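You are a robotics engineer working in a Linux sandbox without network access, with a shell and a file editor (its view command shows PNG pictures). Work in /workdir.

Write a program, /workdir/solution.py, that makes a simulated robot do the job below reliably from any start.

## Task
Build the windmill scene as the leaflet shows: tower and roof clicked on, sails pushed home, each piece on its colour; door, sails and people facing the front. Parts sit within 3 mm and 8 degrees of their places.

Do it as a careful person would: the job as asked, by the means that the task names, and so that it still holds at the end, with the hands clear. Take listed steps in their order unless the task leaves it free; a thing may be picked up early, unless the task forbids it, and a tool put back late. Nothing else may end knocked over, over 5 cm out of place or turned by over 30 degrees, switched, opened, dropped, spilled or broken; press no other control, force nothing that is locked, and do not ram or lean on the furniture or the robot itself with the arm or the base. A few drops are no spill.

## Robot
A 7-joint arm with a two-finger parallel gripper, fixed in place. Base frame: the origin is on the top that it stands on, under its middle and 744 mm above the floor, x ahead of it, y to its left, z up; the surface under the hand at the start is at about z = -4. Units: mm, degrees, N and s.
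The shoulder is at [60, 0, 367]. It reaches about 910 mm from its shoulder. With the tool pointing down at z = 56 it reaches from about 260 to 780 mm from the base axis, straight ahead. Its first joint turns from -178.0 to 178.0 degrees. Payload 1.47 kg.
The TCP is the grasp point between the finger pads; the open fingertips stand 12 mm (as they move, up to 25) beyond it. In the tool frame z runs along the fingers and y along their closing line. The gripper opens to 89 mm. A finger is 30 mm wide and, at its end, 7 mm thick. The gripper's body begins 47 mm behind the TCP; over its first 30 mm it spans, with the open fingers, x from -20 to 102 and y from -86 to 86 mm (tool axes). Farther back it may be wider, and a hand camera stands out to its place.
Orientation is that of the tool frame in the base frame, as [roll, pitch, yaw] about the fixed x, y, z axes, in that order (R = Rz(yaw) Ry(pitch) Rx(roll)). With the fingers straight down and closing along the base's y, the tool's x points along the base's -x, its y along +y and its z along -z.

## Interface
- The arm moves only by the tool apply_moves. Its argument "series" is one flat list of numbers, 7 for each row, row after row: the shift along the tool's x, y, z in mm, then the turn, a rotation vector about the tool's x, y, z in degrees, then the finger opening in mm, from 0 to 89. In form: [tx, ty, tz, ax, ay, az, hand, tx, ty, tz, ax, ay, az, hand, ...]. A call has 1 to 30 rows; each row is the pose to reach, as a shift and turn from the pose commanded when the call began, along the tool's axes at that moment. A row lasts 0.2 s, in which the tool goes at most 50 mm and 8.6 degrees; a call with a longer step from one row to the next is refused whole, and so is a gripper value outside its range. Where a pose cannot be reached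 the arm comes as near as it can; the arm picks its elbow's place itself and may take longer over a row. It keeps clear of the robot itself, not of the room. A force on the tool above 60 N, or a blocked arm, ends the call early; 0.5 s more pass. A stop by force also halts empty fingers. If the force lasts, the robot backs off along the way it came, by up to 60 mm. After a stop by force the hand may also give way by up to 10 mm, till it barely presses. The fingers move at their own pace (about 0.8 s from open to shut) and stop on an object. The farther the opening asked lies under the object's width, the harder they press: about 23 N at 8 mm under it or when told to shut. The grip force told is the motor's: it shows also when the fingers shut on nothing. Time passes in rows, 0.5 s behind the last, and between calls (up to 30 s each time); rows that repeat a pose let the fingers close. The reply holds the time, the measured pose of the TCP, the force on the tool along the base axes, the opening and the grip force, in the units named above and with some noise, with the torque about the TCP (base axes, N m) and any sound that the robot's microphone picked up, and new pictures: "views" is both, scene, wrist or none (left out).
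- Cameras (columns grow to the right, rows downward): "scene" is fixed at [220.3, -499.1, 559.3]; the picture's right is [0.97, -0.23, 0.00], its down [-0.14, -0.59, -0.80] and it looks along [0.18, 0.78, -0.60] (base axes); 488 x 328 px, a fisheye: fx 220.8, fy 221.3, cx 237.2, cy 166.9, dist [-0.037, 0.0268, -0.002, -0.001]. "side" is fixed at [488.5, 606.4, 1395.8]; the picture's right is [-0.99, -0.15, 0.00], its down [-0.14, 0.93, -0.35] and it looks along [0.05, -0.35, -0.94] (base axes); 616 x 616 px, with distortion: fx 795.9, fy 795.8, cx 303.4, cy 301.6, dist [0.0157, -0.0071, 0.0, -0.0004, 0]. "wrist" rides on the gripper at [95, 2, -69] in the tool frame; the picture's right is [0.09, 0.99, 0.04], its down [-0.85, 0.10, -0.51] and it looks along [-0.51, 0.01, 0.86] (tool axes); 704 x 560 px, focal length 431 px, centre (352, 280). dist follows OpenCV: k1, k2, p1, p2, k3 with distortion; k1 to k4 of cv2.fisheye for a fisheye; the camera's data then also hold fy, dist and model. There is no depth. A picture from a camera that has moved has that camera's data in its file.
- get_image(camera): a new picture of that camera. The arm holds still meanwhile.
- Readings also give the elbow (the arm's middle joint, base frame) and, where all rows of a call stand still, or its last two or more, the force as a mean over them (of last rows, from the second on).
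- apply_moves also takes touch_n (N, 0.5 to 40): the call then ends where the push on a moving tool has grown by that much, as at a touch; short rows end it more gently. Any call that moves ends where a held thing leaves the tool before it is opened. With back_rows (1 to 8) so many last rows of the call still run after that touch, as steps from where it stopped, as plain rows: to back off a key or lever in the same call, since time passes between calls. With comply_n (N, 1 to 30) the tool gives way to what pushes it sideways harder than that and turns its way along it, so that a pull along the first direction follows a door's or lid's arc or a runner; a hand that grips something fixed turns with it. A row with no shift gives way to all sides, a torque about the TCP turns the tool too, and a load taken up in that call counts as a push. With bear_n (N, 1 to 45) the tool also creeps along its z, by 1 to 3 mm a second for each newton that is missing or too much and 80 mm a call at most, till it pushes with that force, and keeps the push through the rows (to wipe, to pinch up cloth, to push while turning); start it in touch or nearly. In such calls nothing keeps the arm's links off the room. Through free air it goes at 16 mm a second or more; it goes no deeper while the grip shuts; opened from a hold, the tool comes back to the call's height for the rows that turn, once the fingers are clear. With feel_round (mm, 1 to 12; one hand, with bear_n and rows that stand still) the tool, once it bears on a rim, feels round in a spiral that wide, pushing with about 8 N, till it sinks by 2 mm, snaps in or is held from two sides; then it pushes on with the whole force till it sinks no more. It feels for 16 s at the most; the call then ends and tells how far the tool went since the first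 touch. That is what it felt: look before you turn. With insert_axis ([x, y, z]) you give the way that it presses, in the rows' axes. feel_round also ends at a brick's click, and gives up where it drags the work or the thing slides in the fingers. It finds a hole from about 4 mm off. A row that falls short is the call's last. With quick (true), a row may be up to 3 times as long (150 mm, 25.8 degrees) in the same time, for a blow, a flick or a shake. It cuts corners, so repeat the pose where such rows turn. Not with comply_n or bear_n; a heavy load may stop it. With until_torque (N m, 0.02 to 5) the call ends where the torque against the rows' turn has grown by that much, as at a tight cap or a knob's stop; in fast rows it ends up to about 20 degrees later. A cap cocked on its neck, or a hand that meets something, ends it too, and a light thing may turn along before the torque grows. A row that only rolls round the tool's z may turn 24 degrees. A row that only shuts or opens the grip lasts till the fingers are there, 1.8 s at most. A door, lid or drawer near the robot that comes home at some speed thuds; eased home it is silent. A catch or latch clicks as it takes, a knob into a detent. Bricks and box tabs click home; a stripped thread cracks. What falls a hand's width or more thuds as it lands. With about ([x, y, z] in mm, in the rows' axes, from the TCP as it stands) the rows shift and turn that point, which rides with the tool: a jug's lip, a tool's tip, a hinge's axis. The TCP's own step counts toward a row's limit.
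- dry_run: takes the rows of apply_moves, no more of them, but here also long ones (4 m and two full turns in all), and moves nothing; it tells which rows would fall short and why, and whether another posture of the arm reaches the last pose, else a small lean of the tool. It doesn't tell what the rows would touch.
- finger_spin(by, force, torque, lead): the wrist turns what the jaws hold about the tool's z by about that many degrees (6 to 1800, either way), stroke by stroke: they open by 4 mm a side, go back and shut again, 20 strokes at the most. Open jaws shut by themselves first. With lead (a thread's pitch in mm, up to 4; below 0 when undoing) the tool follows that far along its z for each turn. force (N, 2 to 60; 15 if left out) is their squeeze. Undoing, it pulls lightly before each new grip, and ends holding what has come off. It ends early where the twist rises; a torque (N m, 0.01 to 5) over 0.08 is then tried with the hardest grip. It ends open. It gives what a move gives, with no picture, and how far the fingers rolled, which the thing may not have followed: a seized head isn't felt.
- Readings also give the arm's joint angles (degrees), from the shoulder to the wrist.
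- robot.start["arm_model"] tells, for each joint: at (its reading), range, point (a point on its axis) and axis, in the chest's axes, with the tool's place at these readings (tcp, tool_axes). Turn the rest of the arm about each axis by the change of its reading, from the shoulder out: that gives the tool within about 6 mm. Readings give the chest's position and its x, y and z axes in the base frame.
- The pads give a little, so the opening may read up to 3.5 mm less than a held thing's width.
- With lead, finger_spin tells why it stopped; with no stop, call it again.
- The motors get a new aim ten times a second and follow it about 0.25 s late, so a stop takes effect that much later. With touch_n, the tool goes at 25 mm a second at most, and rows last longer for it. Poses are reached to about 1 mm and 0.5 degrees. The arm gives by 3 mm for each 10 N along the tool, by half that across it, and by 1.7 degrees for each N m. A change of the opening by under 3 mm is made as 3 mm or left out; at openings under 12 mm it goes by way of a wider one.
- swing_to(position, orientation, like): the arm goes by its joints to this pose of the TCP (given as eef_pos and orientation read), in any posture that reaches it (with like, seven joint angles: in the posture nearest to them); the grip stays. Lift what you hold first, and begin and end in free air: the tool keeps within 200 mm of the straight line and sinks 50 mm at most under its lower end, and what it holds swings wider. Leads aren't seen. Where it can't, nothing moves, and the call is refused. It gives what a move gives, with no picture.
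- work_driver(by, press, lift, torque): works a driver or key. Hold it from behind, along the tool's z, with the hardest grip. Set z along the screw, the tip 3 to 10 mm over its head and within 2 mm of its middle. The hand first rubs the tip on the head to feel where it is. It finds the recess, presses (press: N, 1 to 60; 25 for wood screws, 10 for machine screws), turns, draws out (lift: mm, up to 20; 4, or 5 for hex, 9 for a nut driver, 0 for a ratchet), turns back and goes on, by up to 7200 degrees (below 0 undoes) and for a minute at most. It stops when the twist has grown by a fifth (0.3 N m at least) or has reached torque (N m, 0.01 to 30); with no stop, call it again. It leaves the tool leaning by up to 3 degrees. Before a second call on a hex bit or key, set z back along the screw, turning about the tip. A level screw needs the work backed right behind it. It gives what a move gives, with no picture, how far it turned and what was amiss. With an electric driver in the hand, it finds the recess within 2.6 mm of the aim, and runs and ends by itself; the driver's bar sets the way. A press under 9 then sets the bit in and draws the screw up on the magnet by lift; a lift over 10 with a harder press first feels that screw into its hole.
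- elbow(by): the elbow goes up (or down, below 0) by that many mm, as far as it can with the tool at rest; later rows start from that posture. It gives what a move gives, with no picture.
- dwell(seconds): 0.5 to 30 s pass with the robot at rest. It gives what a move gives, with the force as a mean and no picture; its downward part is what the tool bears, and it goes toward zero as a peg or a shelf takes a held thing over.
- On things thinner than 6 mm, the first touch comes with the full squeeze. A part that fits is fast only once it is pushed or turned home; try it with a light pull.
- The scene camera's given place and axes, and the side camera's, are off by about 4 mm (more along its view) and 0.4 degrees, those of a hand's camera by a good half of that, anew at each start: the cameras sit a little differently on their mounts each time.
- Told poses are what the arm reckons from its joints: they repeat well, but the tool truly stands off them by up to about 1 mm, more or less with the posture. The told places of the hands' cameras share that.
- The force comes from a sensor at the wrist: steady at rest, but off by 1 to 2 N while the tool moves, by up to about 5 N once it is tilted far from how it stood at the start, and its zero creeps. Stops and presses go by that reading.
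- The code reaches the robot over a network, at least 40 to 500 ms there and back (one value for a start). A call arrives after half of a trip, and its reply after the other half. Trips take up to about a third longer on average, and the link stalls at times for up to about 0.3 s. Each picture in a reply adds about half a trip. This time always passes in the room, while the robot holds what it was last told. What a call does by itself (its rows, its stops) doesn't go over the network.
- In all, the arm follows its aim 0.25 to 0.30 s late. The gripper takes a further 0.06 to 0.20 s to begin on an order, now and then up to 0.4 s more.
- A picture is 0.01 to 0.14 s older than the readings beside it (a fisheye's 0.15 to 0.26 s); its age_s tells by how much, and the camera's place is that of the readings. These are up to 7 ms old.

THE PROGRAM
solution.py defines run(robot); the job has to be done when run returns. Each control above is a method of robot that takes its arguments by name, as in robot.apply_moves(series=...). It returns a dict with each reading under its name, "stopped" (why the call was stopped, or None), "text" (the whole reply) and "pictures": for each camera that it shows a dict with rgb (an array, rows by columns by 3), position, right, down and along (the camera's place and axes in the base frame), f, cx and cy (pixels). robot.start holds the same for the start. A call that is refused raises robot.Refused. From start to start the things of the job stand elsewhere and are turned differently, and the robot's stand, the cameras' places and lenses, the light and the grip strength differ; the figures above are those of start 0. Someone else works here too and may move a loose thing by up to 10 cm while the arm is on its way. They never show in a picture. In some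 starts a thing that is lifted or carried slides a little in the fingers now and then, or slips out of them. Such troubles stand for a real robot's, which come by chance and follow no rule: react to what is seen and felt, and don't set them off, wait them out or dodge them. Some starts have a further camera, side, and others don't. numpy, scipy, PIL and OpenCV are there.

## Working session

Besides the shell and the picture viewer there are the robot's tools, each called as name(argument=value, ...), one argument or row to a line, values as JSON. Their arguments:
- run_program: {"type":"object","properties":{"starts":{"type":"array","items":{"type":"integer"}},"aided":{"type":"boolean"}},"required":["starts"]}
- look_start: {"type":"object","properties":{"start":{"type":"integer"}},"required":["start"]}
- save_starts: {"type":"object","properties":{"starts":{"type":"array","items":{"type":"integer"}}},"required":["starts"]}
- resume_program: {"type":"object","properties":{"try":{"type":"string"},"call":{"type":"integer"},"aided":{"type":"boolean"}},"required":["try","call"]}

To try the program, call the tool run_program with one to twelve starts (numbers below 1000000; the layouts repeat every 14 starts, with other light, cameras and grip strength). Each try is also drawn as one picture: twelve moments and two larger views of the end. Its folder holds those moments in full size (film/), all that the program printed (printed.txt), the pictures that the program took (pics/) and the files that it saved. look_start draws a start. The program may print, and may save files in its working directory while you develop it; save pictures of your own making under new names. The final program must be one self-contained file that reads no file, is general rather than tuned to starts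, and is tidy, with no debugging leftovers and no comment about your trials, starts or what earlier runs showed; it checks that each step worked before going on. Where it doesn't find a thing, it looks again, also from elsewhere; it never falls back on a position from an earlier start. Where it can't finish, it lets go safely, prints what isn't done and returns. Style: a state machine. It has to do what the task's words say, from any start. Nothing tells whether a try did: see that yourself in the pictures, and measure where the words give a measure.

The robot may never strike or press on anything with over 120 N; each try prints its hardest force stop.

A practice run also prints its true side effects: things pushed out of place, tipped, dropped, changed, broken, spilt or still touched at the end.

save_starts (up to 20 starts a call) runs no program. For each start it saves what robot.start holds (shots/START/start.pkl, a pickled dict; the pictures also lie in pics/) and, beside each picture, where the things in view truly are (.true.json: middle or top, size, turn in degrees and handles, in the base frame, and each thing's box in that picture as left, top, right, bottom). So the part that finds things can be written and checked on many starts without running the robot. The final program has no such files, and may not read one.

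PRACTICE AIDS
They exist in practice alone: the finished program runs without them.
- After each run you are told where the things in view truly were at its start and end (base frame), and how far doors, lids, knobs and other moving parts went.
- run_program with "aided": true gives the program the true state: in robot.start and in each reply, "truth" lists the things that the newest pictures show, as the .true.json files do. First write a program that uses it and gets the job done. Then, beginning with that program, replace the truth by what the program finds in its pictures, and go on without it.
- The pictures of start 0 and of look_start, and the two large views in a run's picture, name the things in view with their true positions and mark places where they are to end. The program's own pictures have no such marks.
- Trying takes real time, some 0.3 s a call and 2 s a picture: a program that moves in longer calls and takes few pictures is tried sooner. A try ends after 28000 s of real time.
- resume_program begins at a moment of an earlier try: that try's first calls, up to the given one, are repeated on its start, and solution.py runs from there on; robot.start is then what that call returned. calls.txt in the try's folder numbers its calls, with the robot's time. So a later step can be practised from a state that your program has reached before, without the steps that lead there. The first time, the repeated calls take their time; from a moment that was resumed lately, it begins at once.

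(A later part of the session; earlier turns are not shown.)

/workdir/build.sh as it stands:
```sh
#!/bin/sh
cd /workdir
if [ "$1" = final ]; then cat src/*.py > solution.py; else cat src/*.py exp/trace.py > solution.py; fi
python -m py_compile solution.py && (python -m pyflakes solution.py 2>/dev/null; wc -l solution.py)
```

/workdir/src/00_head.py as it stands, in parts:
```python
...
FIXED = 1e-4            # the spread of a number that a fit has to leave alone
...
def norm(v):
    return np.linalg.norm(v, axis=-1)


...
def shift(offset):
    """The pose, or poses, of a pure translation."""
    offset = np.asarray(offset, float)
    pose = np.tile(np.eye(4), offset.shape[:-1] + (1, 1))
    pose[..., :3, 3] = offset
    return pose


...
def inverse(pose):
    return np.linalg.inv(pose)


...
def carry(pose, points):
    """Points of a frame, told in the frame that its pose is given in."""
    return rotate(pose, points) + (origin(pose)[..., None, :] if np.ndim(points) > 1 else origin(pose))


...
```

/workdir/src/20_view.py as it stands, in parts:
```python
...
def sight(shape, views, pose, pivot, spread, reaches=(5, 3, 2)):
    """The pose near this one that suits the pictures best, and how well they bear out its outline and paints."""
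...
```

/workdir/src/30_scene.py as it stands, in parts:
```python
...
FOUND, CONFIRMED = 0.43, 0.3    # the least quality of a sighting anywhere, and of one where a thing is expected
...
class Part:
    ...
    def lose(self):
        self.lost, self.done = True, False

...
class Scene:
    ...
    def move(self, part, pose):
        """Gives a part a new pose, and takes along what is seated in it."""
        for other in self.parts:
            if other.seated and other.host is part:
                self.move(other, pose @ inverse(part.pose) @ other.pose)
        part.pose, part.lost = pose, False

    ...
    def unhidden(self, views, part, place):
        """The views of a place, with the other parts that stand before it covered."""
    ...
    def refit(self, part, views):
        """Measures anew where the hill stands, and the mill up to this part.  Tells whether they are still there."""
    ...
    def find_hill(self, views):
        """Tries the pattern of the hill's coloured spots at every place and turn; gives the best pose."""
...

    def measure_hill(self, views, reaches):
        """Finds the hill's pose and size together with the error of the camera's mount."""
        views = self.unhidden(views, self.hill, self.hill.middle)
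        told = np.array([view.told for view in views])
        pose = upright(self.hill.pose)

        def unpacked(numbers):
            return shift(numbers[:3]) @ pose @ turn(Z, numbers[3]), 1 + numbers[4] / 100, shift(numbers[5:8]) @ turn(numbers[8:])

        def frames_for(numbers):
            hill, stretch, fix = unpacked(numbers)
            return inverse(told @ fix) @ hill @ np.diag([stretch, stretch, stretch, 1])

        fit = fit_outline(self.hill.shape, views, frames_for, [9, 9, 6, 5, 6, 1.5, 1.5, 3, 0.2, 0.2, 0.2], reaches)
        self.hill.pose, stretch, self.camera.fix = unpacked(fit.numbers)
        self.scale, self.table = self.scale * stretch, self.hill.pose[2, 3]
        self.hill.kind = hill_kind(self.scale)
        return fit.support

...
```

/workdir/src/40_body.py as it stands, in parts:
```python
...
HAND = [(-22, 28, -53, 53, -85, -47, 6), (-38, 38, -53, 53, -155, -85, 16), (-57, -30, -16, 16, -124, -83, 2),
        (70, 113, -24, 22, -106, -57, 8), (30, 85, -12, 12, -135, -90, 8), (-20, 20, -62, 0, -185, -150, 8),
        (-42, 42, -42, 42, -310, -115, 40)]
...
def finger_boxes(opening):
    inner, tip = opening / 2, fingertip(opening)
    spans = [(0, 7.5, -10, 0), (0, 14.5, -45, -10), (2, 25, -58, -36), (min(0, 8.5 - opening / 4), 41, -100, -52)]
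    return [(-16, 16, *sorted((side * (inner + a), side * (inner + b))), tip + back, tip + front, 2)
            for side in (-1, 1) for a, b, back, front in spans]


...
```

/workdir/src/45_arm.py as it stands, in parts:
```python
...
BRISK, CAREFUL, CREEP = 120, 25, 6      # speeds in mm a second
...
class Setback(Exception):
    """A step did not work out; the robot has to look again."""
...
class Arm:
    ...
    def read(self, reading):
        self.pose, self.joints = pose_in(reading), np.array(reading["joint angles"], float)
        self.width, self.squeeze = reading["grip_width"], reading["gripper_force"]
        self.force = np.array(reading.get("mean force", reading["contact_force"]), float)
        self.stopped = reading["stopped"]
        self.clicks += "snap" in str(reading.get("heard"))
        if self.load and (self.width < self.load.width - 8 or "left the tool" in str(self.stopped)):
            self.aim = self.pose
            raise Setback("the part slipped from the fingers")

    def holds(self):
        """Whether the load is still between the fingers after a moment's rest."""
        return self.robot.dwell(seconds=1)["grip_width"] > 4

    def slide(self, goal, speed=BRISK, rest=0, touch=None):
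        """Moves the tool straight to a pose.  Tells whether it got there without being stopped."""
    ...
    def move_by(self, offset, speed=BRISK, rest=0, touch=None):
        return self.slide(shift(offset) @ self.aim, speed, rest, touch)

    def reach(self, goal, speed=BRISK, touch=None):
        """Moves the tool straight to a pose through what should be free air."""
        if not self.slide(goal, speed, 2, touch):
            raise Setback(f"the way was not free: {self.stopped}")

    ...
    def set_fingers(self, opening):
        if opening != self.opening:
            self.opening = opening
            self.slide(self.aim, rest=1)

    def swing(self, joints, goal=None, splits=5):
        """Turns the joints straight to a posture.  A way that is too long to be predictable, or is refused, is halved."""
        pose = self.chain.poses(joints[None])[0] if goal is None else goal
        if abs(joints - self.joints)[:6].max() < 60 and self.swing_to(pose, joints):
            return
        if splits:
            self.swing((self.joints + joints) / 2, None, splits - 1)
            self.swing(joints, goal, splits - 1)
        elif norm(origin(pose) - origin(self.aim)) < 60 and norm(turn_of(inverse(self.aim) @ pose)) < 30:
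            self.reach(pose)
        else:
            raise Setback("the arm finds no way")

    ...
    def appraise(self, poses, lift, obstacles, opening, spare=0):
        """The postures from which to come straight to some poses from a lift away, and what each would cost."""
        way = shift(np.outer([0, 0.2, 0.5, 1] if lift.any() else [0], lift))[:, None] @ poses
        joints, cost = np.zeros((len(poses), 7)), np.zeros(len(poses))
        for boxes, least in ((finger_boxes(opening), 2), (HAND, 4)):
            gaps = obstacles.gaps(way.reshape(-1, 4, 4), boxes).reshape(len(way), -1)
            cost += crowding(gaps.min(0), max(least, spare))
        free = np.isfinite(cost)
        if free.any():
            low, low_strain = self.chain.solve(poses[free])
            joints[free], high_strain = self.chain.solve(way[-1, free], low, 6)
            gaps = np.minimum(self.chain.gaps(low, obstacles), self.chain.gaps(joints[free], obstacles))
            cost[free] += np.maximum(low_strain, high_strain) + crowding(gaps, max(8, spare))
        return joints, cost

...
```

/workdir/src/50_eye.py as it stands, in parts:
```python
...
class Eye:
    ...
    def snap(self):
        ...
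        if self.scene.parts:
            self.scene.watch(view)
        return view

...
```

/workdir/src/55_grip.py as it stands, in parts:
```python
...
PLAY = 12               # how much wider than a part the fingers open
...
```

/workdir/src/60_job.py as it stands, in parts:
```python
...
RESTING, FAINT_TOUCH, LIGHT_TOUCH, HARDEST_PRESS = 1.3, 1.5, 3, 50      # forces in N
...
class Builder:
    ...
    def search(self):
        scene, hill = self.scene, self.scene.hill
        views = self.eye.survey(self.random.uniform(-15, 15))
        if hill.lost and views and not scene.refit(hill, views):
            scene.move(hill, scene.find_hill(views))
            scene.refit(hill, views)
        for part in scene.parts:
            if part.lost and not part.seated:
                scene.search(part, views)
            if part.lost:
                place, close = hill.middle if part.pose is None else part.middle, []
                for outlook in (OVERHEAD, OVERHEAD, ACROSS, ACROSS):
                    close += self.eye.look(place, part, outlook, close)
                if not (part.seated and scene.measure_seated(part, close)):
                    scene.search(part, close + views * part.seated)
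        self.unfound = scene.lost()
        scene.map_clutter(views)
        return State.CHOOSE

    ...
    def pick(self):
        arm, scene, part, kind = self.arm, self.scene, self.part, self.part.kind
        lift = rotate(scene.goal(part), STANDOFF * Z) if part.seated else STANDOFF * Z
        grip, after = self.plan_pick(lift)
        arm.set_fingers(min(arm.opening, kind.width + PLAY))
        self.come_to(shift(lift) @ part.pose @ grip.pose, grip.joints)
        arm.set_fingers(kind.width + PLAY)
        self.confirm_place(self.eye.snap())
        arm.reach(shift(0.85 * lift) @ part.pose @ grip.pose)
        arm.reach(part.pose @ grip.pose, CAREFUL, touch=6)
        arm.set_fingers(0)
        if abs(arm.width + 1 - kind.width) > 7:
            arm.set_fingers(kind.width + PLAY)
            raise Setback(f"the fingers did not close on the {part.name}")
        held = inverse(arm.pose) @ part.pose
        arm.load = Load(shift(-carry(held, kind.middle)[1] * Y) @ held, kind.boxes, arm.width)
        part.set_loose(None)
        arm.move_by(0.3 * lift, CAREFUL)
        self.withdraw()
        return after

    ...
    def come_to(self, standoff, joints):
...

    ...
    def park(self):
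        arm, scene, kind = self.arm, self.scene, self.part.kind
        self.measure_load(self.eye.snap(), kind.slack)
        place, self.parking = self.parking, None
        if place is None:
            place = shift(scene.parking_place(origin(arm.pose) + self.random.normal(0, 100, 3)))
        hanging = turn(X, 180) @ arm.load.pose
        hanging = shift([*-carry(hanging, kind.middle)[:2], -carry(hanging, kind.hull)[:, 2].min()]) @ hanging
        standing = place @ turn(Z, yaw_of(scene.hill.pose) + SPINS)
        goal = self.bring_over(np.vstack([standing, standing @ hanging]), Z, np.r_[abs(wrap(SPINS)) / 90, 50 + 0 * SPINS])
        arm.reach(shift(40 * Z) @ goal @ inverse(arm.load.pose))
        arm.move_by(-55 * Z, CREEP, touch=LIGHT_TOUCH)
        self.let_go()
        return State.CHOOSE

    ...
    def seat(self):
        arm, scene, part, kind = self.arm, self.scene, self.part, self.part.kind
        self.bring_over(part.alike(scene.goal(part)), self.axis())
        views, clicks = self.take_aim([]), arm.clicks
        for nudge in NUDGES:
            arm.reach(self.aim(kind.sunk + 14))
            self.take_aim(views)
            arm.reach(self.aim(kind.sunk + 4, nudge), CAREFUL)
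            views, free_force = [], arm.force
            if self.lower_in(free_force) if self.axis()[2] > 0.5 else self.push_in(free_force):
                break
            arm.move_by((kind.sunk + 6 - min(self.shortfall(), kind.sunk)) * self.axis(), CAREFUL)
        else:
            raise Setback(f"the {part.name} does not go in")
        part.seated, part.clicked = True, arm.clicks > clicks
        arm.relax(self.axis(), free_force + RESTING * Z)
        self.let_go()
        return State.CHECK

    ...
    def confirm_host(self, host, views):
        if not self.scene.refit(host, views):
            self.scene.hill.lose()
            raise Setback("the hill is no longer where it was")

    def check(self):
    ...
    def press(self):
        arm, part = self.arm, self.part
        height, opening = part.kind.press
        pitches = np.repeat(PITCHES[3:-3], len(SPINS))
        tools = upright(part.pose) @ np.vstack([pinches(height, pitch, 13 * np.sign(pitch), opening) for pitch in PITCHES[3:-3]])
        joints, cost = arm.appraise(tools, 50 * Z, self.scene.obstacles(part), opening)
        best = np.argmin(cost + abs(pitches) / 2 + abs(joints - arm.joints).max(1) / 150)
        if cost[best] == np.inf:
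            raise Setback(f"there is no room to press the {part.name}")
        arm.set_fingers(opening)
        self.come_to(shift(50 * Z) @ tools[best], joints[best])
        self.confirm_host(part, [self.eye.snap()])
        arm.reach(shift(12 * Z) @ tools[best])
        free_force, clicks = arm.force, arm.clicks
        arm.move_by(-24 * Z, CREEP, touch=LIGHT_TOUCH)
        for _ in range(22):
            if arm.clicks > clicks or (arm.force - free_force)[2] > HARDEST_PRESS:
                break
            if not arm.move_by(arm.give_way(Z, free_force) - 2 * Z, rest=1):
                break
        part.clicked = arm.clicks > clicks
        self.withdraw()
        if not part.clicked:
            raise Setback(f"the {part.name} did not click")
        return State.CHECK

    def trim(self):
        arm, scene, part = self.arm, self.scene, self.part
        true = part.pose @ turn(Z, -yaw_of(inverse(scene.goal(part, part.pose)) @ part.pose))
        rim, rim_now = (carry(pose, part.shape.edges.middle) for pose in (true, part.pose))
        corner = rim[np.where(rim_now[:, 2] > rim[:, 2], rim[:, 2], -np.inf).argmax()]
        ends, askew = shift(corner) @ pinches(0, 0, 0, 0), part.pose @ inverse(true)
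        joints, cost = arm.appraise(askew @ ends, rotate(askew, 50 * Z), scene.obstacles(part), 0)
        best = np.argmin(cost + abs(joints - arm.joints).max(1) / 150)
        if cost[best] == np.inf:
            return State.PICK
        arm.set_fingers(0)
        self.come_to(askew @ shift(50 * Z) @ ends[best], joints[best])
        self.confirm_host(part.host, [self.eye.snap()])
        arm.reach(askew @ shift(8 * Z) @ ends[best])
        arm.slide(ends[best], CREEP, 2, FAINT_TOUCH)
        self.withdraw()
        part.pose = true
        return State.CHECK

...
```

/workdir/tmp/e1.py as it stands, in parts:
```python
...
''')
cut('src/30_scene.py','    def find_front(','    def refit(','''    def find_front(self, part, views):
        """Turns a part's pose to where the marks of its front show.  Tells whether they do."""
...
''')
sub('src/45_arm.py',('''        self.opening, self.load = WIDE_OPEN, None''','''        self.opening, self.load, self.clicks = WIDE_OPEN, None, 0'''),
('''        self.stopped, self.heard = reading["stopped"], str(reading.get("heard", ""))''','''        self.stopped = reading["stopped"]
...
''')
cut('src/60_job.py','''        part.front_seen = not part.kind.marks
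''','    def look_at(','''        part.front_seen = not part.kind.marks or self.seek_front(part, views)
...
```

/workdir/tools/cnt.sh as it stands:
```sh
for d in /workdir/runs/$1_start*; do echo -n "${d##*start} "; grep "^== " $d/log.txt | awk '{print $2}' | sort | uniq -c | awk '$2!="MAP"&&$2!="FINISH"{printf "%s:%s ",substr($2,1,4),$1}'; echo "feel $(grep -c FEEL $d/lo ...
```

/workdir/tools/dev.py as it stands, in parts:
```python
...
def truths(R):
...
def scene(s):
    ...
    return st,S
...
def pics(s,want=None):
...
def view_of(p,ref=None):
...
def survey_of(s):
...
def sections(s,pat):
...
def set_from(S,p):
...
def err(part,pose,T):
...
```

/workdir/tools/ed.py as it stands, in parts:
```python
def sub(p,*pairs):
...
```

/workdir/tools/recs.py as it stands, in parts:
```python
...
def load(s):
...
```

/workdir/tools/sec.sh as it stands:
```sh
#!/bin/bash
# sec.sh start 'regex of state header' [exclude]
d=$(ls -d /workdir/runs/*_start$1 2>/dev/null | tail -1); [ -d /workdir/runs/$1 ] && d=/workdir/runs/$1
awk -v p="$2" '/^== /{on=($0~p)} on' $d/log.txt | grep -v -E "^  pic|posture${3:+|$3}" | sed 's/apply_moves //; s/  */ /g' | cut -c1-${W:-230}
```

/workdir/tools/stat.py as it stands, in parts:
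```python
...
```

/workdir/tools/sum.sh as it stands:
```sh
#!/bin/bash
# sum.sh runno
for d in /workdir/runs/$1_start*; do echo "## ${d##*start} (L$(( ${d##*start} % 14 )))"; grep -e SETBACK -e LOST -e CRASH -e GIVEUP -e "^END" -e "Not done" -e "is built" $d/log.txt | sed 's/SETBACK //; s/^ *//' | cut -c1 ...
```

View /workdir/tmp/a.png

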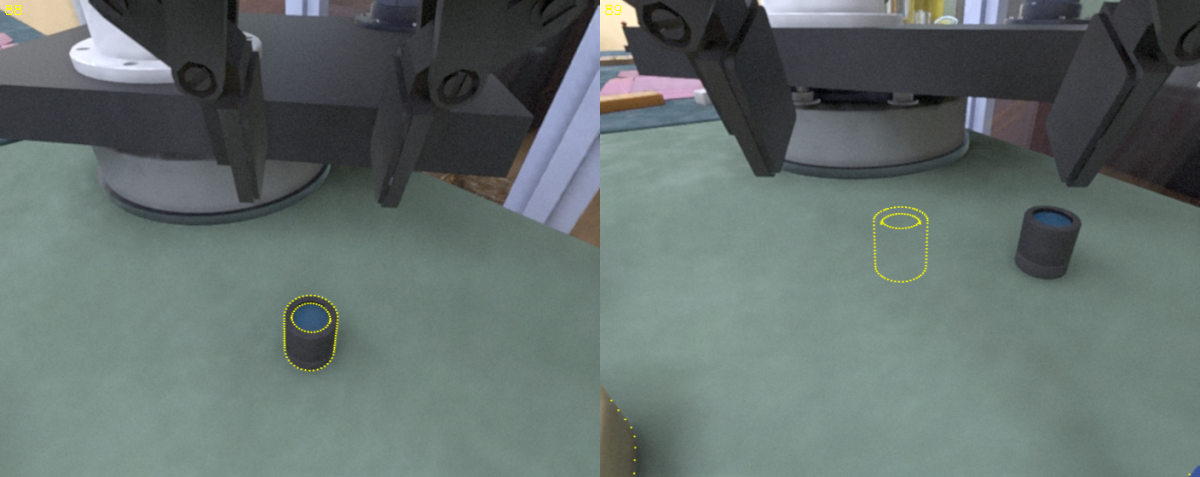

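```bash
cd /workdir && python - <<'E'
import sys; sys.path.insert(0,'tools')
from ed import *
sub('src/45_arm.py',('''        """The postures from which to come straight to some poses from a lift away, and what each would cost."""
''','''        """The postures from which to come straight to some poses from a lift away, and what each would cost.

        Where room to spare is asked for, nothing may stand between the fingers either.
        """
'''),
('((finger_boxes(opening), 2), (HAND, 4))','((finger_boxes(opening) + finger_boxes(0) * (spare > 0), 2), (HAND, 4))'),
('''    def swing(self, joints''','''    def narrow_fingers(self, opening):
        """Brings empty fingers to this opening at the most."""
        before = self.opening
        self.set_fingers(min(before, opening))
        if self.width > opening + 3.5:
            self.set_fingers(before)
            raise Setback("something is between the fingers")

    def swing(self, joints'''),
('''        return self.robot.dwell(seconds=1)["grip_width"] > 4
''','''        self.load = self.load._replace(width=self.robot.dwell(seconds=1)["grip_width"])
        return self.load.width > 4
'''),
('self.width < self.load.width - 8 or','self.width < max(self.load.width - 8, 2) or'))
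sub('src/60_job.py',('arm.set_fingers(min(arm.opening, kind.width + PLAY))','arm.narrow_fingers(kind.width + PLAY)'),
('''        arm.set_fingers(opening)
        self.come_to(shift(50''','''        arm.narrow_fingers(opening)
        self.come_to(shift(50'''),
('''        arm.set_fingers(0)
        self.come_to(askew''','''        arm.narrow_fingers(0)
        self.come_to(askew'''),
('''        self.confirm_host(part, [self.eye.snap()])
''','''        arm.set_fingers(opening)
        self.confirm_host(part, [self.eye.snap()])
'''),
('''        arm.reach(shift(40 * Z) @ goal @ inverse(arm.load.pose))
        arm.move_by(-55 * Z, CREEP, touch=LIGHT_TOUCH)
''','''        if arm.slide(shift(40 * Z) @ goal @ inverse(arm.load.pose), CAREFUL, 2, LIGHT_TOUCH):
            arm.move_by(-55 * Z, CREEP, touch=LIGHT_TOUCH)
'''),
('''        if hill.lost and views and not scene.refit(hill, views):
            scene.move(hill, scene.find_hill(views))
            scene.refit(hill, views)
''','''        if views:
            scene.search_hill(views)
'''),
('''        else:
            raise Setback(f"the {part.name} does not go in")''','''        else:
            scene.hill.lose()
            raise Setback(f"the {part.name} does not go in")'''),
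('arm.slide(ends[best], CREEP, 2, FAINT_TOUCH)','arm.slide(ends[best], CREEP, 2, LIGHT_TOUCH)'))
sub('src/30_scene.py',('''    def measure_hill(self''','''    def search_hill(self, views):
        """Looks for the hill where it was and anywhere in view, and follows it if it has clearly moved."""
        hill, clear = self.hill, self.unhidden(views, self.hill, self.hill.middle)
        pose, quality = max((sight(hill.shape, clear, guess, guess, [9, 9, FIXED, FIXED, FIXED, 5], (16, 8, 4, 2))
                             for guess in (hill.pose, self.find_hill(views))), key=quality_of)
        if quality > FOUND and norm(carry(pose, hill.kind.hull) - hill.points).max() > 4:
            self.move(hill, pose)
        hill.lost = False

    def measure_hill(self'''))
E
./build.sh; cd tools; python - <<'E'
from dev import *
for s in ('69','79','71','57'):
    P,V,S=survey_of(s)
    for head,ns in sections(s,'SEARCH')[-(10 if s=='69' else 1):][:2]:
        PP=pics(s,ns); set_from(S,PP[ns[0]]); W=[view_of(PP[n]) for n in ns[:12]]; a=err(S.hill,S.hill.pose,truths([PP[n] for n in ns])); S.search_hill(W)
        print(s,head,a,'->',err(S.hill,S.hill.pose,truths([PP[n] for n in ns])),err(S.hill,S.find_hill(W),truths([PP[n] for n in ns])))
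E
```

```text
2111 solution.py
69 SEARCH sails [ 10.  -38.7   1.3] y-6.6 t0/0 -> [ 2.4 -3.2  6.8] y0.1 t0/0 [4.  1.  6.8] y-0.0 t0/0
69 SEARCH sails [  6.8 -49.7   2.3] y0.2 t0/0 -> [ 2.3 -3.4  6.8] y0.1 t0/0 [ 4.  -4.   6.8] y-0.0 t0/0
79 SEARCH well [ 0.7 -1.2  3.6] y0.2 t0/0 -> [ 0.7 -1.2  3.6] y0.2 t0/0 [-1.   2.   0.4] y1.0 t0/0
71 SEARCH drummer [0.3 0.2 1. ] y0.1 t0/0 -> [0.3 0.2 1. ] y0.1 t0/0 [0. 1. 3.] y0.0 t0/0
57 SEARCH miller [-0.8 -9.9  2.1] y2.0 t0/0 -> [-0.8 -1.3  3.9] y-0.2 t0/0 [ 1.  -2.   3.9] y1.0 t0/0
```

run_program(
  starts=[73,74,75,76,77,78,83,84],
  aided=true,
)

```text
start 73: the program ran to its end; ended at 990 s after 572 calls; force stops 0; side effects: none; picture: runs/021_start73/film.png
truly, at the start (base frame, mm): plaster hill middle [564.0, 73.0, 4.0], turned -143.0 degrees; sail cross middle [806.0, 276.0, 24.0], turned 105.0 degrees; clay cypress middle [377.0, -133.0, 51.0], turned -142.0 degrees; clay cypress middle [510.0, -290.0, 51.0], turned -100.0 degrees; brown shepherd figure middle [299.0, -256.0, 29.0], turned 165.0 degrees; red drummer figure middle [362.0, -259.0, 29.0], turned -161.0 degrees; clay well middle [425.0, -123.0, 7.0], turned -56.0 degrees; clay sack middle [509.0, -133.0, 16.0], turned -34.0 degrees; white miller figure middle [312.0, 46.0, 29.0], turned -95.0 degrees; purple lavender seller figure middle [258.0, -168.0, 29.0], turned -92.0 degrees; blue water carrier figure middle [212.0, -6.0, 29.0], turned 57.0 degrees; mill tower middle [500.0, 270.0, 21.0], turned 16.0 degrees; mill roof middle [677.0, 380.0, 28.0], turned 82.0 degrees
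truly, at the end (base frame, mm): plaster hill middle [564.0, 73.0, 4.0], turned -143.0 degrees; sail cross middle [624.0, 105.0, 150.0], turned -80.0 degrees; clay cypress middle [713.0, 118.0, 69.0], turned -160.0 degrees; clay cypress middle [478.0, -56.0, 69.0], turned 13.0 degrees; brown shepherd figure middle [579.0, 20.0, 47.0], turned -143.0 degrees; red drummer figure middle [529.0, -18.0, 47.0], turned -144.0 degrees; clay well middle [468.0, 4.0, 25.0], turned 138.0 degrees; clay sack middle [650.0, 202.0, 34.0], turned -124.0 degrees; white miller figure middle [517.0, 105.0, 47.0], turned -143.0 degrees; purple lavender seller figure middle [465.0, 67.0, 47.0], turned -145.0 degrees; blue water carrier figure middle [415.0, 30.0, 47.0], turned -144.0 degrees; mill tower middle [639.0, 83.0, 70.0], turned -143.0 degrees; mill roof middle [639.0, 83.0, 161.0], turned -146.0 degrees

start 74: the program ran to its end; ended at 871 s after 527 calls; force stops 0; side effects: none; picture: runs/021_start74/film.png
truly, at the start (base frame, mm): plaster hill middle [454.0, 29.0, 3.0], turned -130.0 degrees; sail cross middle [694.0, 244.0, 38.0], turned -152.0 degrees; clay cypress middle [215.0, -56.0, 51.0], turned -169.0 degrees; clay cypress middle [330.0, -245.0, 51.0], turned -113.0 degrees; brown shepherd figure middle [323.0, -189.0, 29.0], turned 114.0 degrees; red drummer figure middle [213.0, -208.0, 29.0], turned 40.0 degrees; clay well middle [230.0, -253.0, 7.0], turned -91.0 degrees; clay sack middle [190.0, -351.0, 15.0], turned -109.0 degrees; white miller figure middle [407.0, -208.0, 29.0], turned -160.0 degrees; purple lavender seller figure middle [289.0, -273.0, 29.0], turned 145.0 degrees; blue water carrier figure middle [327.0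, 149.0, 29.0], turned 67.0 degrees; mill tower middle [382.0, 242.0, 21.0], turned -71.0 degrees; mill roof middle [593.0, 456.0, 28.0], turned -139.0 degrees; leaflet middle [635.0, -142.0, 120.0], turned -129.0 degrees
truly, at the end (base frame, mm): plaster hill middle [455.0, 29.0, 3.0], turned -130.0 degrees; sail cross middle [505.0, 74.0, 152.0], turned 52.0 degrees; clay cypress middle [592.0, 109.0, 69.0], turned -128.0 degrees; clay cypress middle [401.0, -120.0, 69.0], turned 2.0 degrees; brown shepherd figure middle [483.0, -19.0, 48.0], turned -131.0 degrees; red drummer figure middle [441.0, -69.0, 48.0], turned -130.0 degrees; clay well middle [376.0, -63.0, 25.0], turned -113.0 degrees; clay sack middle [508.0, 179.0, 34.0], turned 44.0 degrees; white miller figure middle [400.0, 50.0, 48.0], turned -130.0 degrees; purple lavender seller figure middle [358.0, 1.0, 48.0], turned -129.0 degrees; blue water carrier figure middle [317.0, -49.0, 48.0], turned -129.0 degrees; mill tower middle [526.0, 57.0, 71.0], turned -130.0 degrees; mill roof middle [526.0, 57.0, 164.0], turned -128.0 degrees

start 75: the program ran to its end; ended at 876 s after 554 calls; force stops 0; side effects: none; picture: runs/021_start75/film.png
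truly, at the start (base frame, mm): plaster hill middle [502.0, 255.0, 6.0], turned 133.0 degrees; sail cross middle [805.0, 324.0, 36.0], turned -85.0 degrees; clay cypress middle [396.0, -95.0, 47.0], turned -152.0 degrees; clay cypress middle [271.0, 53.0, 47.0], turned -159.0 degrees; brown shepherd figure middle [460.0, 69.0, 29.0], turned 58.0 degrees; red drummer figure middle [227.0, -211.0, 29.0], turned -115.0 degrees; clay well middle [246.0, -28.0, 9.0], turned 166.0 degrees; clay sack middle [391.0, -160.0, 17.0], turned 1.0 degrees; white miller figure middle [331.0, -59.0, 29.0], turned -68.0 degrees; purple lavender seller figure middle [554.0, -1.0, 29.0], turned 130.0 degrees; blue water carrier figure middle [368.0, 133.0, 29.0], turned 175.0 degrees; mill tower middle [603.0, 404.0, 21.0], turned -162.0 degrees; mill roof middle [699.0, 536.0, 27.0], turned -90.0 degrees
truly, at the end (base frame, mm): plaster hill middle [502.0, 255.0, 6.0], turned 133.0 degrees; sail cross middle [537.0, 207.0, 134.0], turned -18.0 degrees; clay cypress middle [555.0, 129.0, 63.0], turned -134.0 degrees; clay cypress middle [380.0, 317.0, 63.0], turned -157.0 degrees; brown shepherd figure middle [458.0, 237.0, 45.0], turned 133.0 degrees; red drummer figure middle [420.0, 278.0, 45.0], turned 132.0 degrees; clay well middle [433.0, 333.0, 25.0], turned -172.0 degrees; clay sack middle [624.0, 193.0, 32.0], turned 50.0 degrees; white miller figure middle [525.0, 300.0, 45.0], turned 133.0 degrees; purple lavender seller figure middle [488.0, 341.0, 45.0], turned 133.0 degrees; blue water carrier figure middle [450.0, 382.0, 45.0], turned 132.0 degrees; mill tower middle [517.0, 191.0, 65.0], turned 132.0 degrees; mill roof middle [517.0, 191.0, 145.0], turned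 131.0 degrees

start 76: the program ran to its end; ended at 944 s after 562 calls; force stops 0; side effects: none; picture: runs/021_start76/film.png
truly, at the start (base frame, mm): plaster hill middle [210.0, 363.0, 9.0], turned 173.0 degrees; sail cross middle [511.0, 649.0, 42.0], turned 157.0 degrees; clay cypress middle [444.0, -18.0, 54.0], turned -70.0 degrees; clay cypress middle [441.0, 77.0, 54.0], turned -100.0 degrees; brown shepherd figure middle [364.0, 46.0, 34.0], turned -21.0 degrees; red drummer figure middle [420.0, 135.0, 34.0], turned -164.0 degrees; clay well middle [468.0, 293.0, 12.0], turned 142.0 degrees; clay sack middle [190.0, 20.0, 20.0], turned 109.0 degrees; white miller figure middle [304.0, 170.0, 34.0], turned -107.0 degrees; purple lavender seller figure middle [267.0, -104.0, 34.0], turned 85.0 degrees; blue water carrier figure middle [441.0, 231.0, 34.0], turned 17.0 degrees; mill tower middle [150.0, 581.0, 25.0], turned 130.0 degrees; mill roof middle [350.0, 649.0, 32.0], turned -45.0 degrees
truly, at the end (base frame, mm): plaster hill middle [210.0, 365.0, 9.0], turned 172.0 degrees; sail cross middle [272.0, 346.0, 150.0], turned 173.0 degrees; clay cypress middle [344.0, 295.0, 72.0], turned -72.0 degrees; clay cypress middle [64.0, 334.0, 72.0], turned 25.0 degrees; brown shepherd figure middle [186.0, 318.0, 51.0], turned 172.0 degrees; red drummer figure middle [125.0, 327.0, 51.0], turned 174.0 degrees; clay well middle [97.0, 384.0, 30.0], turned 135.0 degrees; clay sack middle [357.0, 397.0, 38.0], turned 111.0 degrees; white miller figure middle [199.0, 420.0, 51.0], turned 171.0 degrees; purple lavender seller figure middle [138.0, 428.0, 51.0], turned 173.0 degrees; blue water carrier figure middle [78.0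, 437.0, 51.0], turned 172.0 degrees; mill tower middle [268.0, 321.0, 73.0], turned 172.0 degrees; mill roof middle [268.0, 321.0, 161.0], turned 173.0 degrees

start 77: the program ran to its end; ended at 1042 s after 627 calls; force stops 1, the hardest at 60 N; side effects: none; picture: runs/021_start77/film.png
truly, at the start (base frame, mm): plaster hill middle [187.0, 452.0, 6.0], turned -2.0 degrees; sail cross middle [404.0, 659.0, 40.0], turned 68.0 degrees; clay cypress middle [202.0, 277.0, 53.0], turned -107.0 degrees; clay cypress middle [438.0, 20.0, 53.0], turned -117.0 degrees; brown shepherd figure middle [231.0, 49.0, 32.0], turned 175.0 degrees; red drummer figure middle [342.0, 57.0, 32.0], turned 6.0 degrees; clay well middle [368.0, 270.0, 9.0], turned -53.0 degrees; clay sack middle [251.0, -55.0, 18.0], turned 152.0 degrees; white miller figure middle [435.0, 256.0, 32.0], turned 170.0 degrees; purple lavender seller figure middle [344.0, 217.0, 32.0], turned -110.0 degrees; blue water carrier figure middle [110.0, 253.0, 32.0], turned -106.0 degrees; mill tower middle [218.0, 717.0, 23.0], turned 179.0 degrees; mill roof middle [191.0, 609.0, 30.0], turned -26.0 degrees; leaflet middle [584.0, 312.0, 135.0], turned -94.0 degrees
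truly, at the end (base frame, mm): plaster hill middle [187.0, 454.0, 6.0], turned -2.0 degrees; sail cross middle [121.0, 467.0, 155.0], turned 120.0 degrees; clay cypress middle [340.0, 503.0, 72.0], turned 176.0 degrees; clay cypress middle [40.0, 514.0, 72.0], turned 19.0 degrees; brown shepherd figure middle [209.0, 506.0, 50.0], turned -3.0 degrees; red drummer figure middle [274.0, 503.0, 50.0], turned -2.0 degrees; clay well middle [309.0, 447.0, 27.0], turned 124.0 degrees; clay sack middle [36.0, 406.0, 36.0], turned 128.0 degrees; white miller figure middle [205.0, 397.0, 50.0], turned 0.0 degrees; purple lavender seller figure middle [270.0, 394.0, 50.0], turned -3.0 degrees; blue water carrier figure middle [335.0, 392.0, 50.0], turned -2.0 degrees; mill tower middle [122.0, 495.0, 73.0], turned -2.0 degrees; mill roof middle [122.0, 495.0, 167.0], turned -3.0 degrees

start 78: the program ran to its end; ended at 809 s after 532 calls; force stops 0; side effects: none; picture: runs/021_start78/film.png
truly, at the start (base frame, mm): plaster hill middle [373.0, 332.0, 6.0], turned -92.0 degrees; sail cross middle [518.0, 599.0, 24.0], turned -177.0 degrees; clay cypress middle [266.0, 62.0, 48.0], turned -113.0 degrees; clay cypress middle [209.0, 156.0, 48.0], turned -123.0 degrees; brown shepherd figure middle [355.0, -32.0, 29.0], turned 176.0 degrees; red drummer figure middle [402.0, -120.0, 29.0], turned 78.0 degrees; clay well middle [282.0, -135.0, 9.0], turned 113.0 degrees; clay sack middle [414.0, 19.0, 17.0], turned -80.0 degrees; white miller figure middle [428.0, 102.0, 29.0], turned 28.0 degrees; purple lavender seller figure middle [294.0, -73.0, 29.0], turned -132.0 degrees; blue water carrier figure middle [359.0, 91.0, 29.0], turned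 -132.0 degrees; mill tower middle [330.0, 614.0, 21.0], turned -7.0 degrees; mill roof middle [201.0, 314.0, 28.0], turned 5.0 degrees; leaflet middle [607.0, 255.0, 124.0], turned -93.0 degrees; sail holder middle [452.0, 574.0, 17.0], turned -128.0 degrees
truly, at the end (base frame, mm): plaster hill middle [374.0, 333.0, 6.0], turned -92.0 degrees; sail cross middle [385.0, 393.0, 139.0], turned 138.0 degrees; clay cypress middle [427.0, 465.0, 65.0], turned -47.0 degrees; clay cypress middle [419.0, 199.0, 65.0], turned -93.0 degrees; brown shepherd figure middle [421.0, 315.0, 46.0], turned -92.0 degrees; red drummer figure middle [418.0, 256.0, 46.0], turned -92.0 degrees; clay well middle [369.0, 225.0, 25.0], turned -42.0 degrees; clay sack middle [331.0, 469.0, 33.0], turned 107.0 degrees; white miller figure middle [324.0, 318.0, 46.0], turned -91.0 degrees; purple lavender seller figure middle [321.0, 259.0, 46.0], turned -91.0 degrees; blue water carrier figure middle [320.0, 201.0, 46.0], turned -91.0 degrees; mill tower middle [410.0, 392.0, 66.0], turned -94.0 degrees; mill roof middle [410.0, 392.0, 150.0], turned -92.0 degrees

start 83: the program ran to its end; ended at 872 s after 541 calls; force stops 0; side effects: none; picture: runs/021_start83/film.png
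truly, at the start (base frame, mm): plaster hill middle [310.0, 337.0, 6.0], turned -91.0 degrees; sail cross middle [392.0, 656.0, 32.0], turned -179.0 degrees; clay cypress middle [338.0, 29.0, 53.0], turned -65.0 degrees; clay cypress middle [478.0, 54.0, 53.0], turned -54.0 degrees; brown shepherd figure middle [262.0, -82.0, 32.0], turned 27.0 degrees; red drummer figure middle [413.0, 98.0, 32.0], turned 15.0 degrees; clay well middle [441.0, 287.0, 9.0], turned -30.0 degrees; clay sack middle [309.0, -62.0, 18.0], turned -3.0 degrees; white miller figure middle [182.0, 40.0, 32.0], turned 138.0 degrees; purple lavender seller figure middle [464.0, -25.0, 32.0], turned -74.0 degrees; blue water carrier figure middle [395.0, -43.0, 32.0], turned 121.0 degrees; mill tower middle [98.0, 421.0, 23.0], turned 113.0 degrees; mill roof middle [221.0, 576.0, 30.0], turned -6.0 degrees; sail holder middle [342.0, 586.0, 18.0], turned -76.0 degrees
truly, at the end (base frame, mm): plaster hill middle [310.0, 337.0, 6.0], turned -91.0 degrees; sail cross middle [322.0, 403.0, 153.0], turned -127.0 degrees; clay cypress middle [366.0, 484.0, 71.0], turned -77.0 degrees; clay cypress middle [363.0, 189.0, 71.0], turned 64.0 degrees; brown shepherd figure middle [361.0, 318.0, 50.0], turned -90.0 degrees; red drummer figure middle [361.0, 253.0, 50.0], turned -91.0 degrees; clay well middle [308.0, 218.0, 27.0], turned 163.0 degrees; clay sack middle [259.0, 485.0, 36.0], turned 176.0 degrees; white miller figure middle [255.0, 318.0, 50.0], turned -91.0 degrees; purple lavender seller figure middle [254.0, 254.0, 50.0], turned -91.0 degrees; blue water carrier figure middle [253.0, 190.0, 50.0], turned -90.0 degrees; mill tower middle [348.0, 403.0, 73.0], turned -92.0 degrees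; mill roof middle [348.0, 403.0, 165.0], turned -91.0 degrees

start 84: the program ran to its end; ended at 1886 s after 1003 calls; force stops 0; side effects: none; picture: runs/021_start84/film.png
truly, at the start (base frame, mm): plaster hill middle [598.0, 98.0, 9.0], turned -137.0 degrees; sail cross middle [844.0, 283.0, 44.0], turned 41.0 degrees; clay cypress middle [428.0, -306.0, 57.0], turned -134.0 degrees; clay cypress middle [387.0, -175.0, 57.0], turned -144.0 degrees; brown shepherd figure middle [601.0, -93.0, 35.0], turned 136.0 degrees; red drummer figure middle [171.0, -75.0, 35.0], turned -166.0 degrees; clay well middle [402.0, 190.0, 13.0], turned 133.0 degrees; clay sack middle [432.0, -157.0, 21.0], turned 162.0 degrees; white miller figure middle [444.0, -77.0, 35.0], turned -90.0 degrees; purple lavender seller figure middle [504.0, 199.0, 35.0], turned 127.0 degrees; blue water carrier figure middle [450.0, 278.0, 35.0], turned 103.0 degrees; mill tower middle [572.0, 319.0, 27.0], turned -135.0 degrees; mill roof middle [507.0, 424.0, 34.0], turned 27.0 degrees; leaflet middle [758.0, -130.0, 136.0], turned -138.0 degrees
truly, at the end (base frame, mm): plaster hill middle [597.0, 97.0, 9.0], turned -136.0 degrees; sail cross middle [583.0, 192.0, 55.0], turned -130.0 degrees; clay cypress middle [743.0, 161.0, 75.0], turned -95.0 degrees; clay cypress middle [526.0, -45.0, 75.0], turned -167.0 degrees; brown shepherd figure middle [619.0, 45.0, 54.0], turned -136.0 degrees; red drummer figure middle [573.0, 1.0, 54.0], turned -137.0 degrees; clay well middle [508.0, 15.0, 31.0], turned -89.0 degrees; clay sack middle [669.0, 239.0, 40.0], turned -9.0 degrees; white miller figure middle [544.0, 124.0, 54.0], turned -134.0 degrees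; purple lavender seller figure middle [498.0, 79.0, 54.0], turned -136.0 degrees; blue water carrier figure middle [450.0, 35.0, 54.0], turned -136.0 degrees; mill tower middle [672.0, 116.0, 77.0], turned -135.0 degrees; mill roof middle [672.0, 116.0, 170.0], turned -135.0 degrees
```

```bash
cd /workdir && tools/sum.sh 021; python tools/stat.py 021 | grep -v -E "^(confirm|seated4)"; grep "SITS" runs/021_*/log.txt | grep -E "False" | cut -c15-120; bash tools/cnt.sh 021
```

```text
## 73 (L3)
The scene is built.|END calls [572, 123] t 818 cpu 62|

## 74 (L4)
The scene is built.|END calls [527, 115] t 739 cpu 65|

## 75 (L5)
The scene is built.|END calls [554, 116] t 751 cpu 57|

## 76 (L6)
The scene is built.|END calls [562, 130] t 796 cpu 64|

## 77 (L7)
The scene is built.|END calls [627, 137] t 843 cpu 74|

## 78 (L8)
The scene is built.|END calls [532, 116] t 688 cpu 56|

## 83 (L13)
The scene is built.|END calls [541, 117] t 725 cpu 65|

## 84 (L0)
LOST tower inspect|LOST sails check|check: the sails is not in its place|LOST sails check|check: the sails is not in its place|3 pick: there is no room to grip the sails|LOST roof check|check: the roof is not in its place|Not done: sails.|END calls [1003, 232] t 1470 cpu 119|

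measure_load towe 0.13(74)~0.48| roof 0.37(73)~0.62| sail 0.27(84)~0.33| lcyp 0.23(77)~0.55| rcyp 0.43(76)~0.56| drum 0.39(75)~0.62| shep 0.27(75)~0.51| sack 0.24(78)~0.39| well 0.31(76)~0.51| wate 0.47(77)~0.58| lave 0.47(75)~0.59| mill 0.30(78)~0.52|
refit hill 0.32(75)~0.63| towe 0.00(75)~0.49| roof 0.00(74)~0.61|
searchC towe 0.62(83)~0.71| roof 0.71(75)~0.75| sail 0.50(84)~0.59| lcyp 0.66(83)~0.80| rcyp 0.64(83)~0.79| drum 0.60(77)~0.65| shep 0.68(75)~0.70| sack 0.62(74)~0.67| well 0.54(83)~0.67| wate 0.67(77)~0.73| lave 0.65(77)~0.76| mill 0.61(77)~0.67|
searchS towe 0.61(77)~0.77| roof 0.72(76)~0.77| sail 0.52(84)~0.62| lcyp 0.63(83)~0.77| rcyp 0.60(83)~0.75| drum 0.53(77)~0.59| shep 0.63(83)~0.70| sack 0.62(83)~0.65| well 0.55(75)~0.62| wate 0.31(77)~0.61| lave 0.58(76)~0.72| mill 0.57(78)~0.67|
seated2 towe 0.46(74)~0.53| roof 0.08(84)~0.69| sail 0.16(84)~0.49| lcyp 0.67(73)~0.77| rcyp 0.71(83)~0.77| drum 0.53(78)~0.60| shep 0.57(76)~0.65| sack 0.40(76)~0.43| well 0.57(76)~0.66| wate 0.62(84)~0.65| lave 0.63(76)~0.65| mill 0.58(84)~0.64|
73/log.txt:   SITS miller False [-0.1 -0.4 -2.9] [ 0.4 -0.   0.5]
76/log.txt:   SITS sails False [ 1.1  1.  -0.4] [-0.9  1.3 -9.5]
76/log.txt:   SITS sails False [0.8 1.1 0.1] [-0.8  1.8 -9.3]
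84/log.txt:   SITS roof False [ 0.6  0.3 -1.3] [ 1.   0.1 10.4]
84/log.txt:   SITS roof False [-0.1 -0.6  1.1] [ 0.3 -0.4 11. ]
73 CHEC:15 INSP:13 PARK:1 PICK:14 PRES:2 REVI:1 SEAT:13 feel 1 noroute 0 refused 0
74 CHEC:14 INSP:13 PARK:1 PICK:13 PRES:2 REVI:1 SEAT:12 feel 0 noroute 0 refused 0
75 CHEC:14 INSP:13 PARK:1 PICK:13 PRES:2 REVI:1 SEAT:12 feel 0 noroute 0 refused 0
76 CHEC:16 INSP:13 PARK:1 PICK:13 PRES:2 REVI:2 SEAT:12 TRIM:1 feel 1 noroute 0 refused 0
77 CHEC:14 INSP:14 PARK:2 PICK:14 PRES:2 REVI:1 SEAR:1 SEAT:12 feel 0 noroute 1 refused 0
78 CHEC:14 INSP:13 PARK:1 PICK:13 PRES:2 REVI:1 SEAT:12 feel 0 noroute 0 refused 0
83 CHEC:14 INSP:13 PARK:1 PICK:13 PRES:2 REVI:1 SEAT:12 feel 0 noroute 0 refused 0
84 CHEC:20 INSP:20 PARK:2 PICK:19 PRES:3 RECO:6 REVI:3 SEAR:4 SEAT:14 feel 0 noroute 0 refused 0
```

```bash
cd /workdir && grep -n -B12 -A3 -E "above|60 N" runs/021_start77/log.txt | sed 's/apply_moves //; s/  */ /g' | cut -c1-200 | head -40; echo; W=150 tools/sec.sh 84 'roof' 'off |refit hill|^ +[0-9]+ .*w [0-9.]+ +$' | head -50 | sed 's/call.*//'
```

```text
345- SITS drummer True [ 0.4 -0.1 0.7] [ 0.3 -0. 0.3]
346-== INSPECT shepherd call 371 t 524 cpu 45
347- pic 86 call 378 [263.1 230.7 155.2] az 80 el 32
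348- pic 87 call 382 [373.4 -73.8 155.8] az -40 el 32
349- search shepherd 2 True [0.7, 0.7, 0.7, 0.7] [230.4 46.8 34.5] ERR [-0.4 -0.1 0.6] yaw -0.9 tilt 0.0/0
350- find_front shepherd 2 q 0.70 [-0. -0. 0.] [0. 0. 4.2] ERR [-0.4 -0.1 0.6] yaw -0.7 tilt 0.0/0
351-== PICK shepherd call 382 t 533 cpu 46
352- grip none
353- grip cost 2.7 pitch 30 aside 7 h 27 spin 180 [ 7. -11.5 0.4 160.7 7.6 60.3 7.6]
354- pic 88 call 386 [349.4 41.2 172.8] az -10 el 24
355- confirm_place shepherd 1 q 0.75 [ 0.1 -0.4 0. ] [-0. -0. 0.] ERR [-0.3 -0.5 0.6] yaw -0.7 tilt 0.0/0
356- 388 [38.2 -0. 66.3 0. -0. 0. 40.8] at [236.3, 46.0, 68.9] F [0.36, 0.58, -0.68] w 41.2 
357: 389 [-0. -0. 0. 0. -0. 0. 0.] at [236.7, 45.9, 69.1] F [0.41, 0.56, 0.9] w 26.0 stopped in row 2: the force on the tool passed its limit at 60 N (the readings are from after the stop); the comman
358- gripped 26.0 28.1 of 28.8
359-== PARK shepherd call 391 t 548 cpu 50
360- pic 89 call 392 [349.7 41.1 172.6] az -10 el 24

== INSPECT roof 
 search roof 2 True [0.73, 0.73, 0.68, 0.67] [507.1 425.2 45.1] ERR [0.1 1.2 2.6] yaw 119.8 tilt 0.0/0
 find_front roof 2 q 0.73 [-0. -0. -0.] [ 0. -0. 0.] ERR [0.1 1.2 2.6] yaw -0.2 tilt 0.0/0
== PICK roof 
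 grip cost 0.9 pitch -0 aside -0 h 11 spin 15 [43.6 42.2 -0. 90.1 -0. 47.6 1.8]
 confirm_place roof 1 q 0.79 [ 0.2 -0.4 0. ] [ 0. -0. 0.] ERR [0.2 0.8 2.6] yaw -0.2 tilt 0.0/0
 gripped 63.7 20.1 of 64.7
== SEAT roof 
 measure_load roof 1 q 0.64 [-0. 0.2 0.9] [-0. -0.6 -0. ] ERR [-0.1 1.5 4.3] yaw -1.0 tilt 0.6/0
 refit tower 1 q 0.40 [-0.5 -0.5 0.1] [ 0. -0. 0.] ERR [1. 0.9 3. ] yaw 0.1 tilt 0.0/0
 measure_load roof 1 q 0.62 [-0. 0. -0.1] [ 0. -0.2 -0.1] ERR [0.9 0.9 4.1] yaw -0.5 tilt 0.3/0
 refit tower 2 q 0.44 [ 0.1 0. -0.1] [ 0. 0. -0.1] ERR [1.1 0.7 2.9] yaw 0.0 tilt 0.0/0
 176 [ 0.3 0. 19.7 0. 0. -0. 0. ] at [674.6, 118.0, 176.4] F [-0.8, 0.2, 0.3] w 63.7 stopped in row 14: tou 
== CHECK roof 
 refit tower 2 q 0.58 [ 0.6 0.5 -0.6] [0. 0. 0.2] ERR [0.8 0.9 2.2] yaw 0.1 tilt 0.0/0
 measure_seated roof 2 True 0.67 ERR [0.4 0.7 3. ] yaw 0.1 tilt 0.7/0
 SITS roof True [-0.2 0.5 1.6] [-0.6 0.2 1.4]
== PRESS roof 
 gripped 0.0 15.6 of 64.7
 gripped 0.0 16.0 of 64.7
 refit tower 0 q 0.00 [0. 0. 0.] [ 0. 0. -0.] ERR [1.8 0.9 2.2] yaw 0.2 tilt 0.0/0
 refit roof 1 q 0.81 [ 1. -0.3 -0.4] [0. 0. 0.] ERR [0.3 0.5 2.6] yaw 0.2 tilt 0.0/0
 190 [ 0. 0. 24. -0. 0. -0. 0.] at [674.3, 117.6, 235.5] F [-0.7, 0.3, 0.5] w 0.0 stopped in row 14: tou 
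 199 [-0.3 -0.1 2. 0. -0. -0. 0. ] at [674.6, 117.6, 233.9] F [-7.0, -1.5, 21.9] w 0.0 snap
== CHECK roof 
 refit tower 2 q 0.56 [ 0.1 -0.2 0.3] [0. 0. 0.] ERR [-0.1 1.4 2.4] yaw 0.1 tilt 0.0/0
 measure_seated roof 2 True 0.68 ERR [0.1 1. 3.9] yaw -0.0 tilt 0.6/0
 SITS roof True [0.2 0.3 0.3] [-0.5 0.4 1.4]
== CHECK roof 
 refit tower 2 q 0.55 [ 0.3 -0.4 -1.4] [0. 0. 1.] ERR [0.6 0.6 1.1] yaw -0.2 tilt 0.0/0
 measure_seated roof 2 True 0.71 ERR [0.4 0.8 3.3] yaw 9.6 tilt 0.5/0
 SITS roof False [-0.1 -0.6 1.1] [ 0.3 -0.4 11. ]
== CHECK roof 
 refit tower 2 q 0.54 [-0.6 -0.3 -0.3] [ 0. 0. -0.1] ERR [0. 1.1 2.5] yaw 0.3 tilt 0.0/0
 measure_seated roof 2 False 0.08 ERR [-65.9 74.9 140.3] yaw 177.0 tilt 0.0/0
 LOST roof check
SETBACK check: the roof is not in its place
== RECOVER roof 
== SEARCH roof 
 measure_seated roof 4 False 0.62 ERR [-65.9 74.9 140.3] yaw 177.0 tilt 0.0/0
 search roof 16 True [0.73, 0.72, 0.72, 0.44] [739.8 42.1 43.8] ERR [2. 0.1 1.3] yaw 18.2 tilt 1.2/0
== INSPECT roof 
 search roof 2 True [0.78, 0.77, 0.73, 0.72] [738.9 42.8 45.2] ERR [0.9 0.8 2.7] yaw 111.9 tilt 0.0/0
== PICK roof 
 grip cost 3.8 pitch -0 aside -0 h 11 spin -165 [ 3.7 55.8 -0. 65.7 -0. 58.4 -1.2]
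 confirm_place roof 1 q 0.77 [-0.4 -0.3 0. ] [-0. -0. -0.] ERR [0.5 0.6 2.7] yaw 111.9 tilt 0.0/0
 gripped 64.4 20.8 of 64.7
== PARK roof 
 measure_load roof 1 q 0.63 [0. 0.2 0.7] [ 0. -1.2 0.2] ERR [0.5 0.8 3.7] yaw 112.1 tilt 1.2/0
 934 [ 1. 0.1 55. -0. 0. 0. 0. ] at [401.0, 260.6, 38.6] F [-1.6, 0.3, 1.0] w 64.4 stopped in row 24: tou 
```

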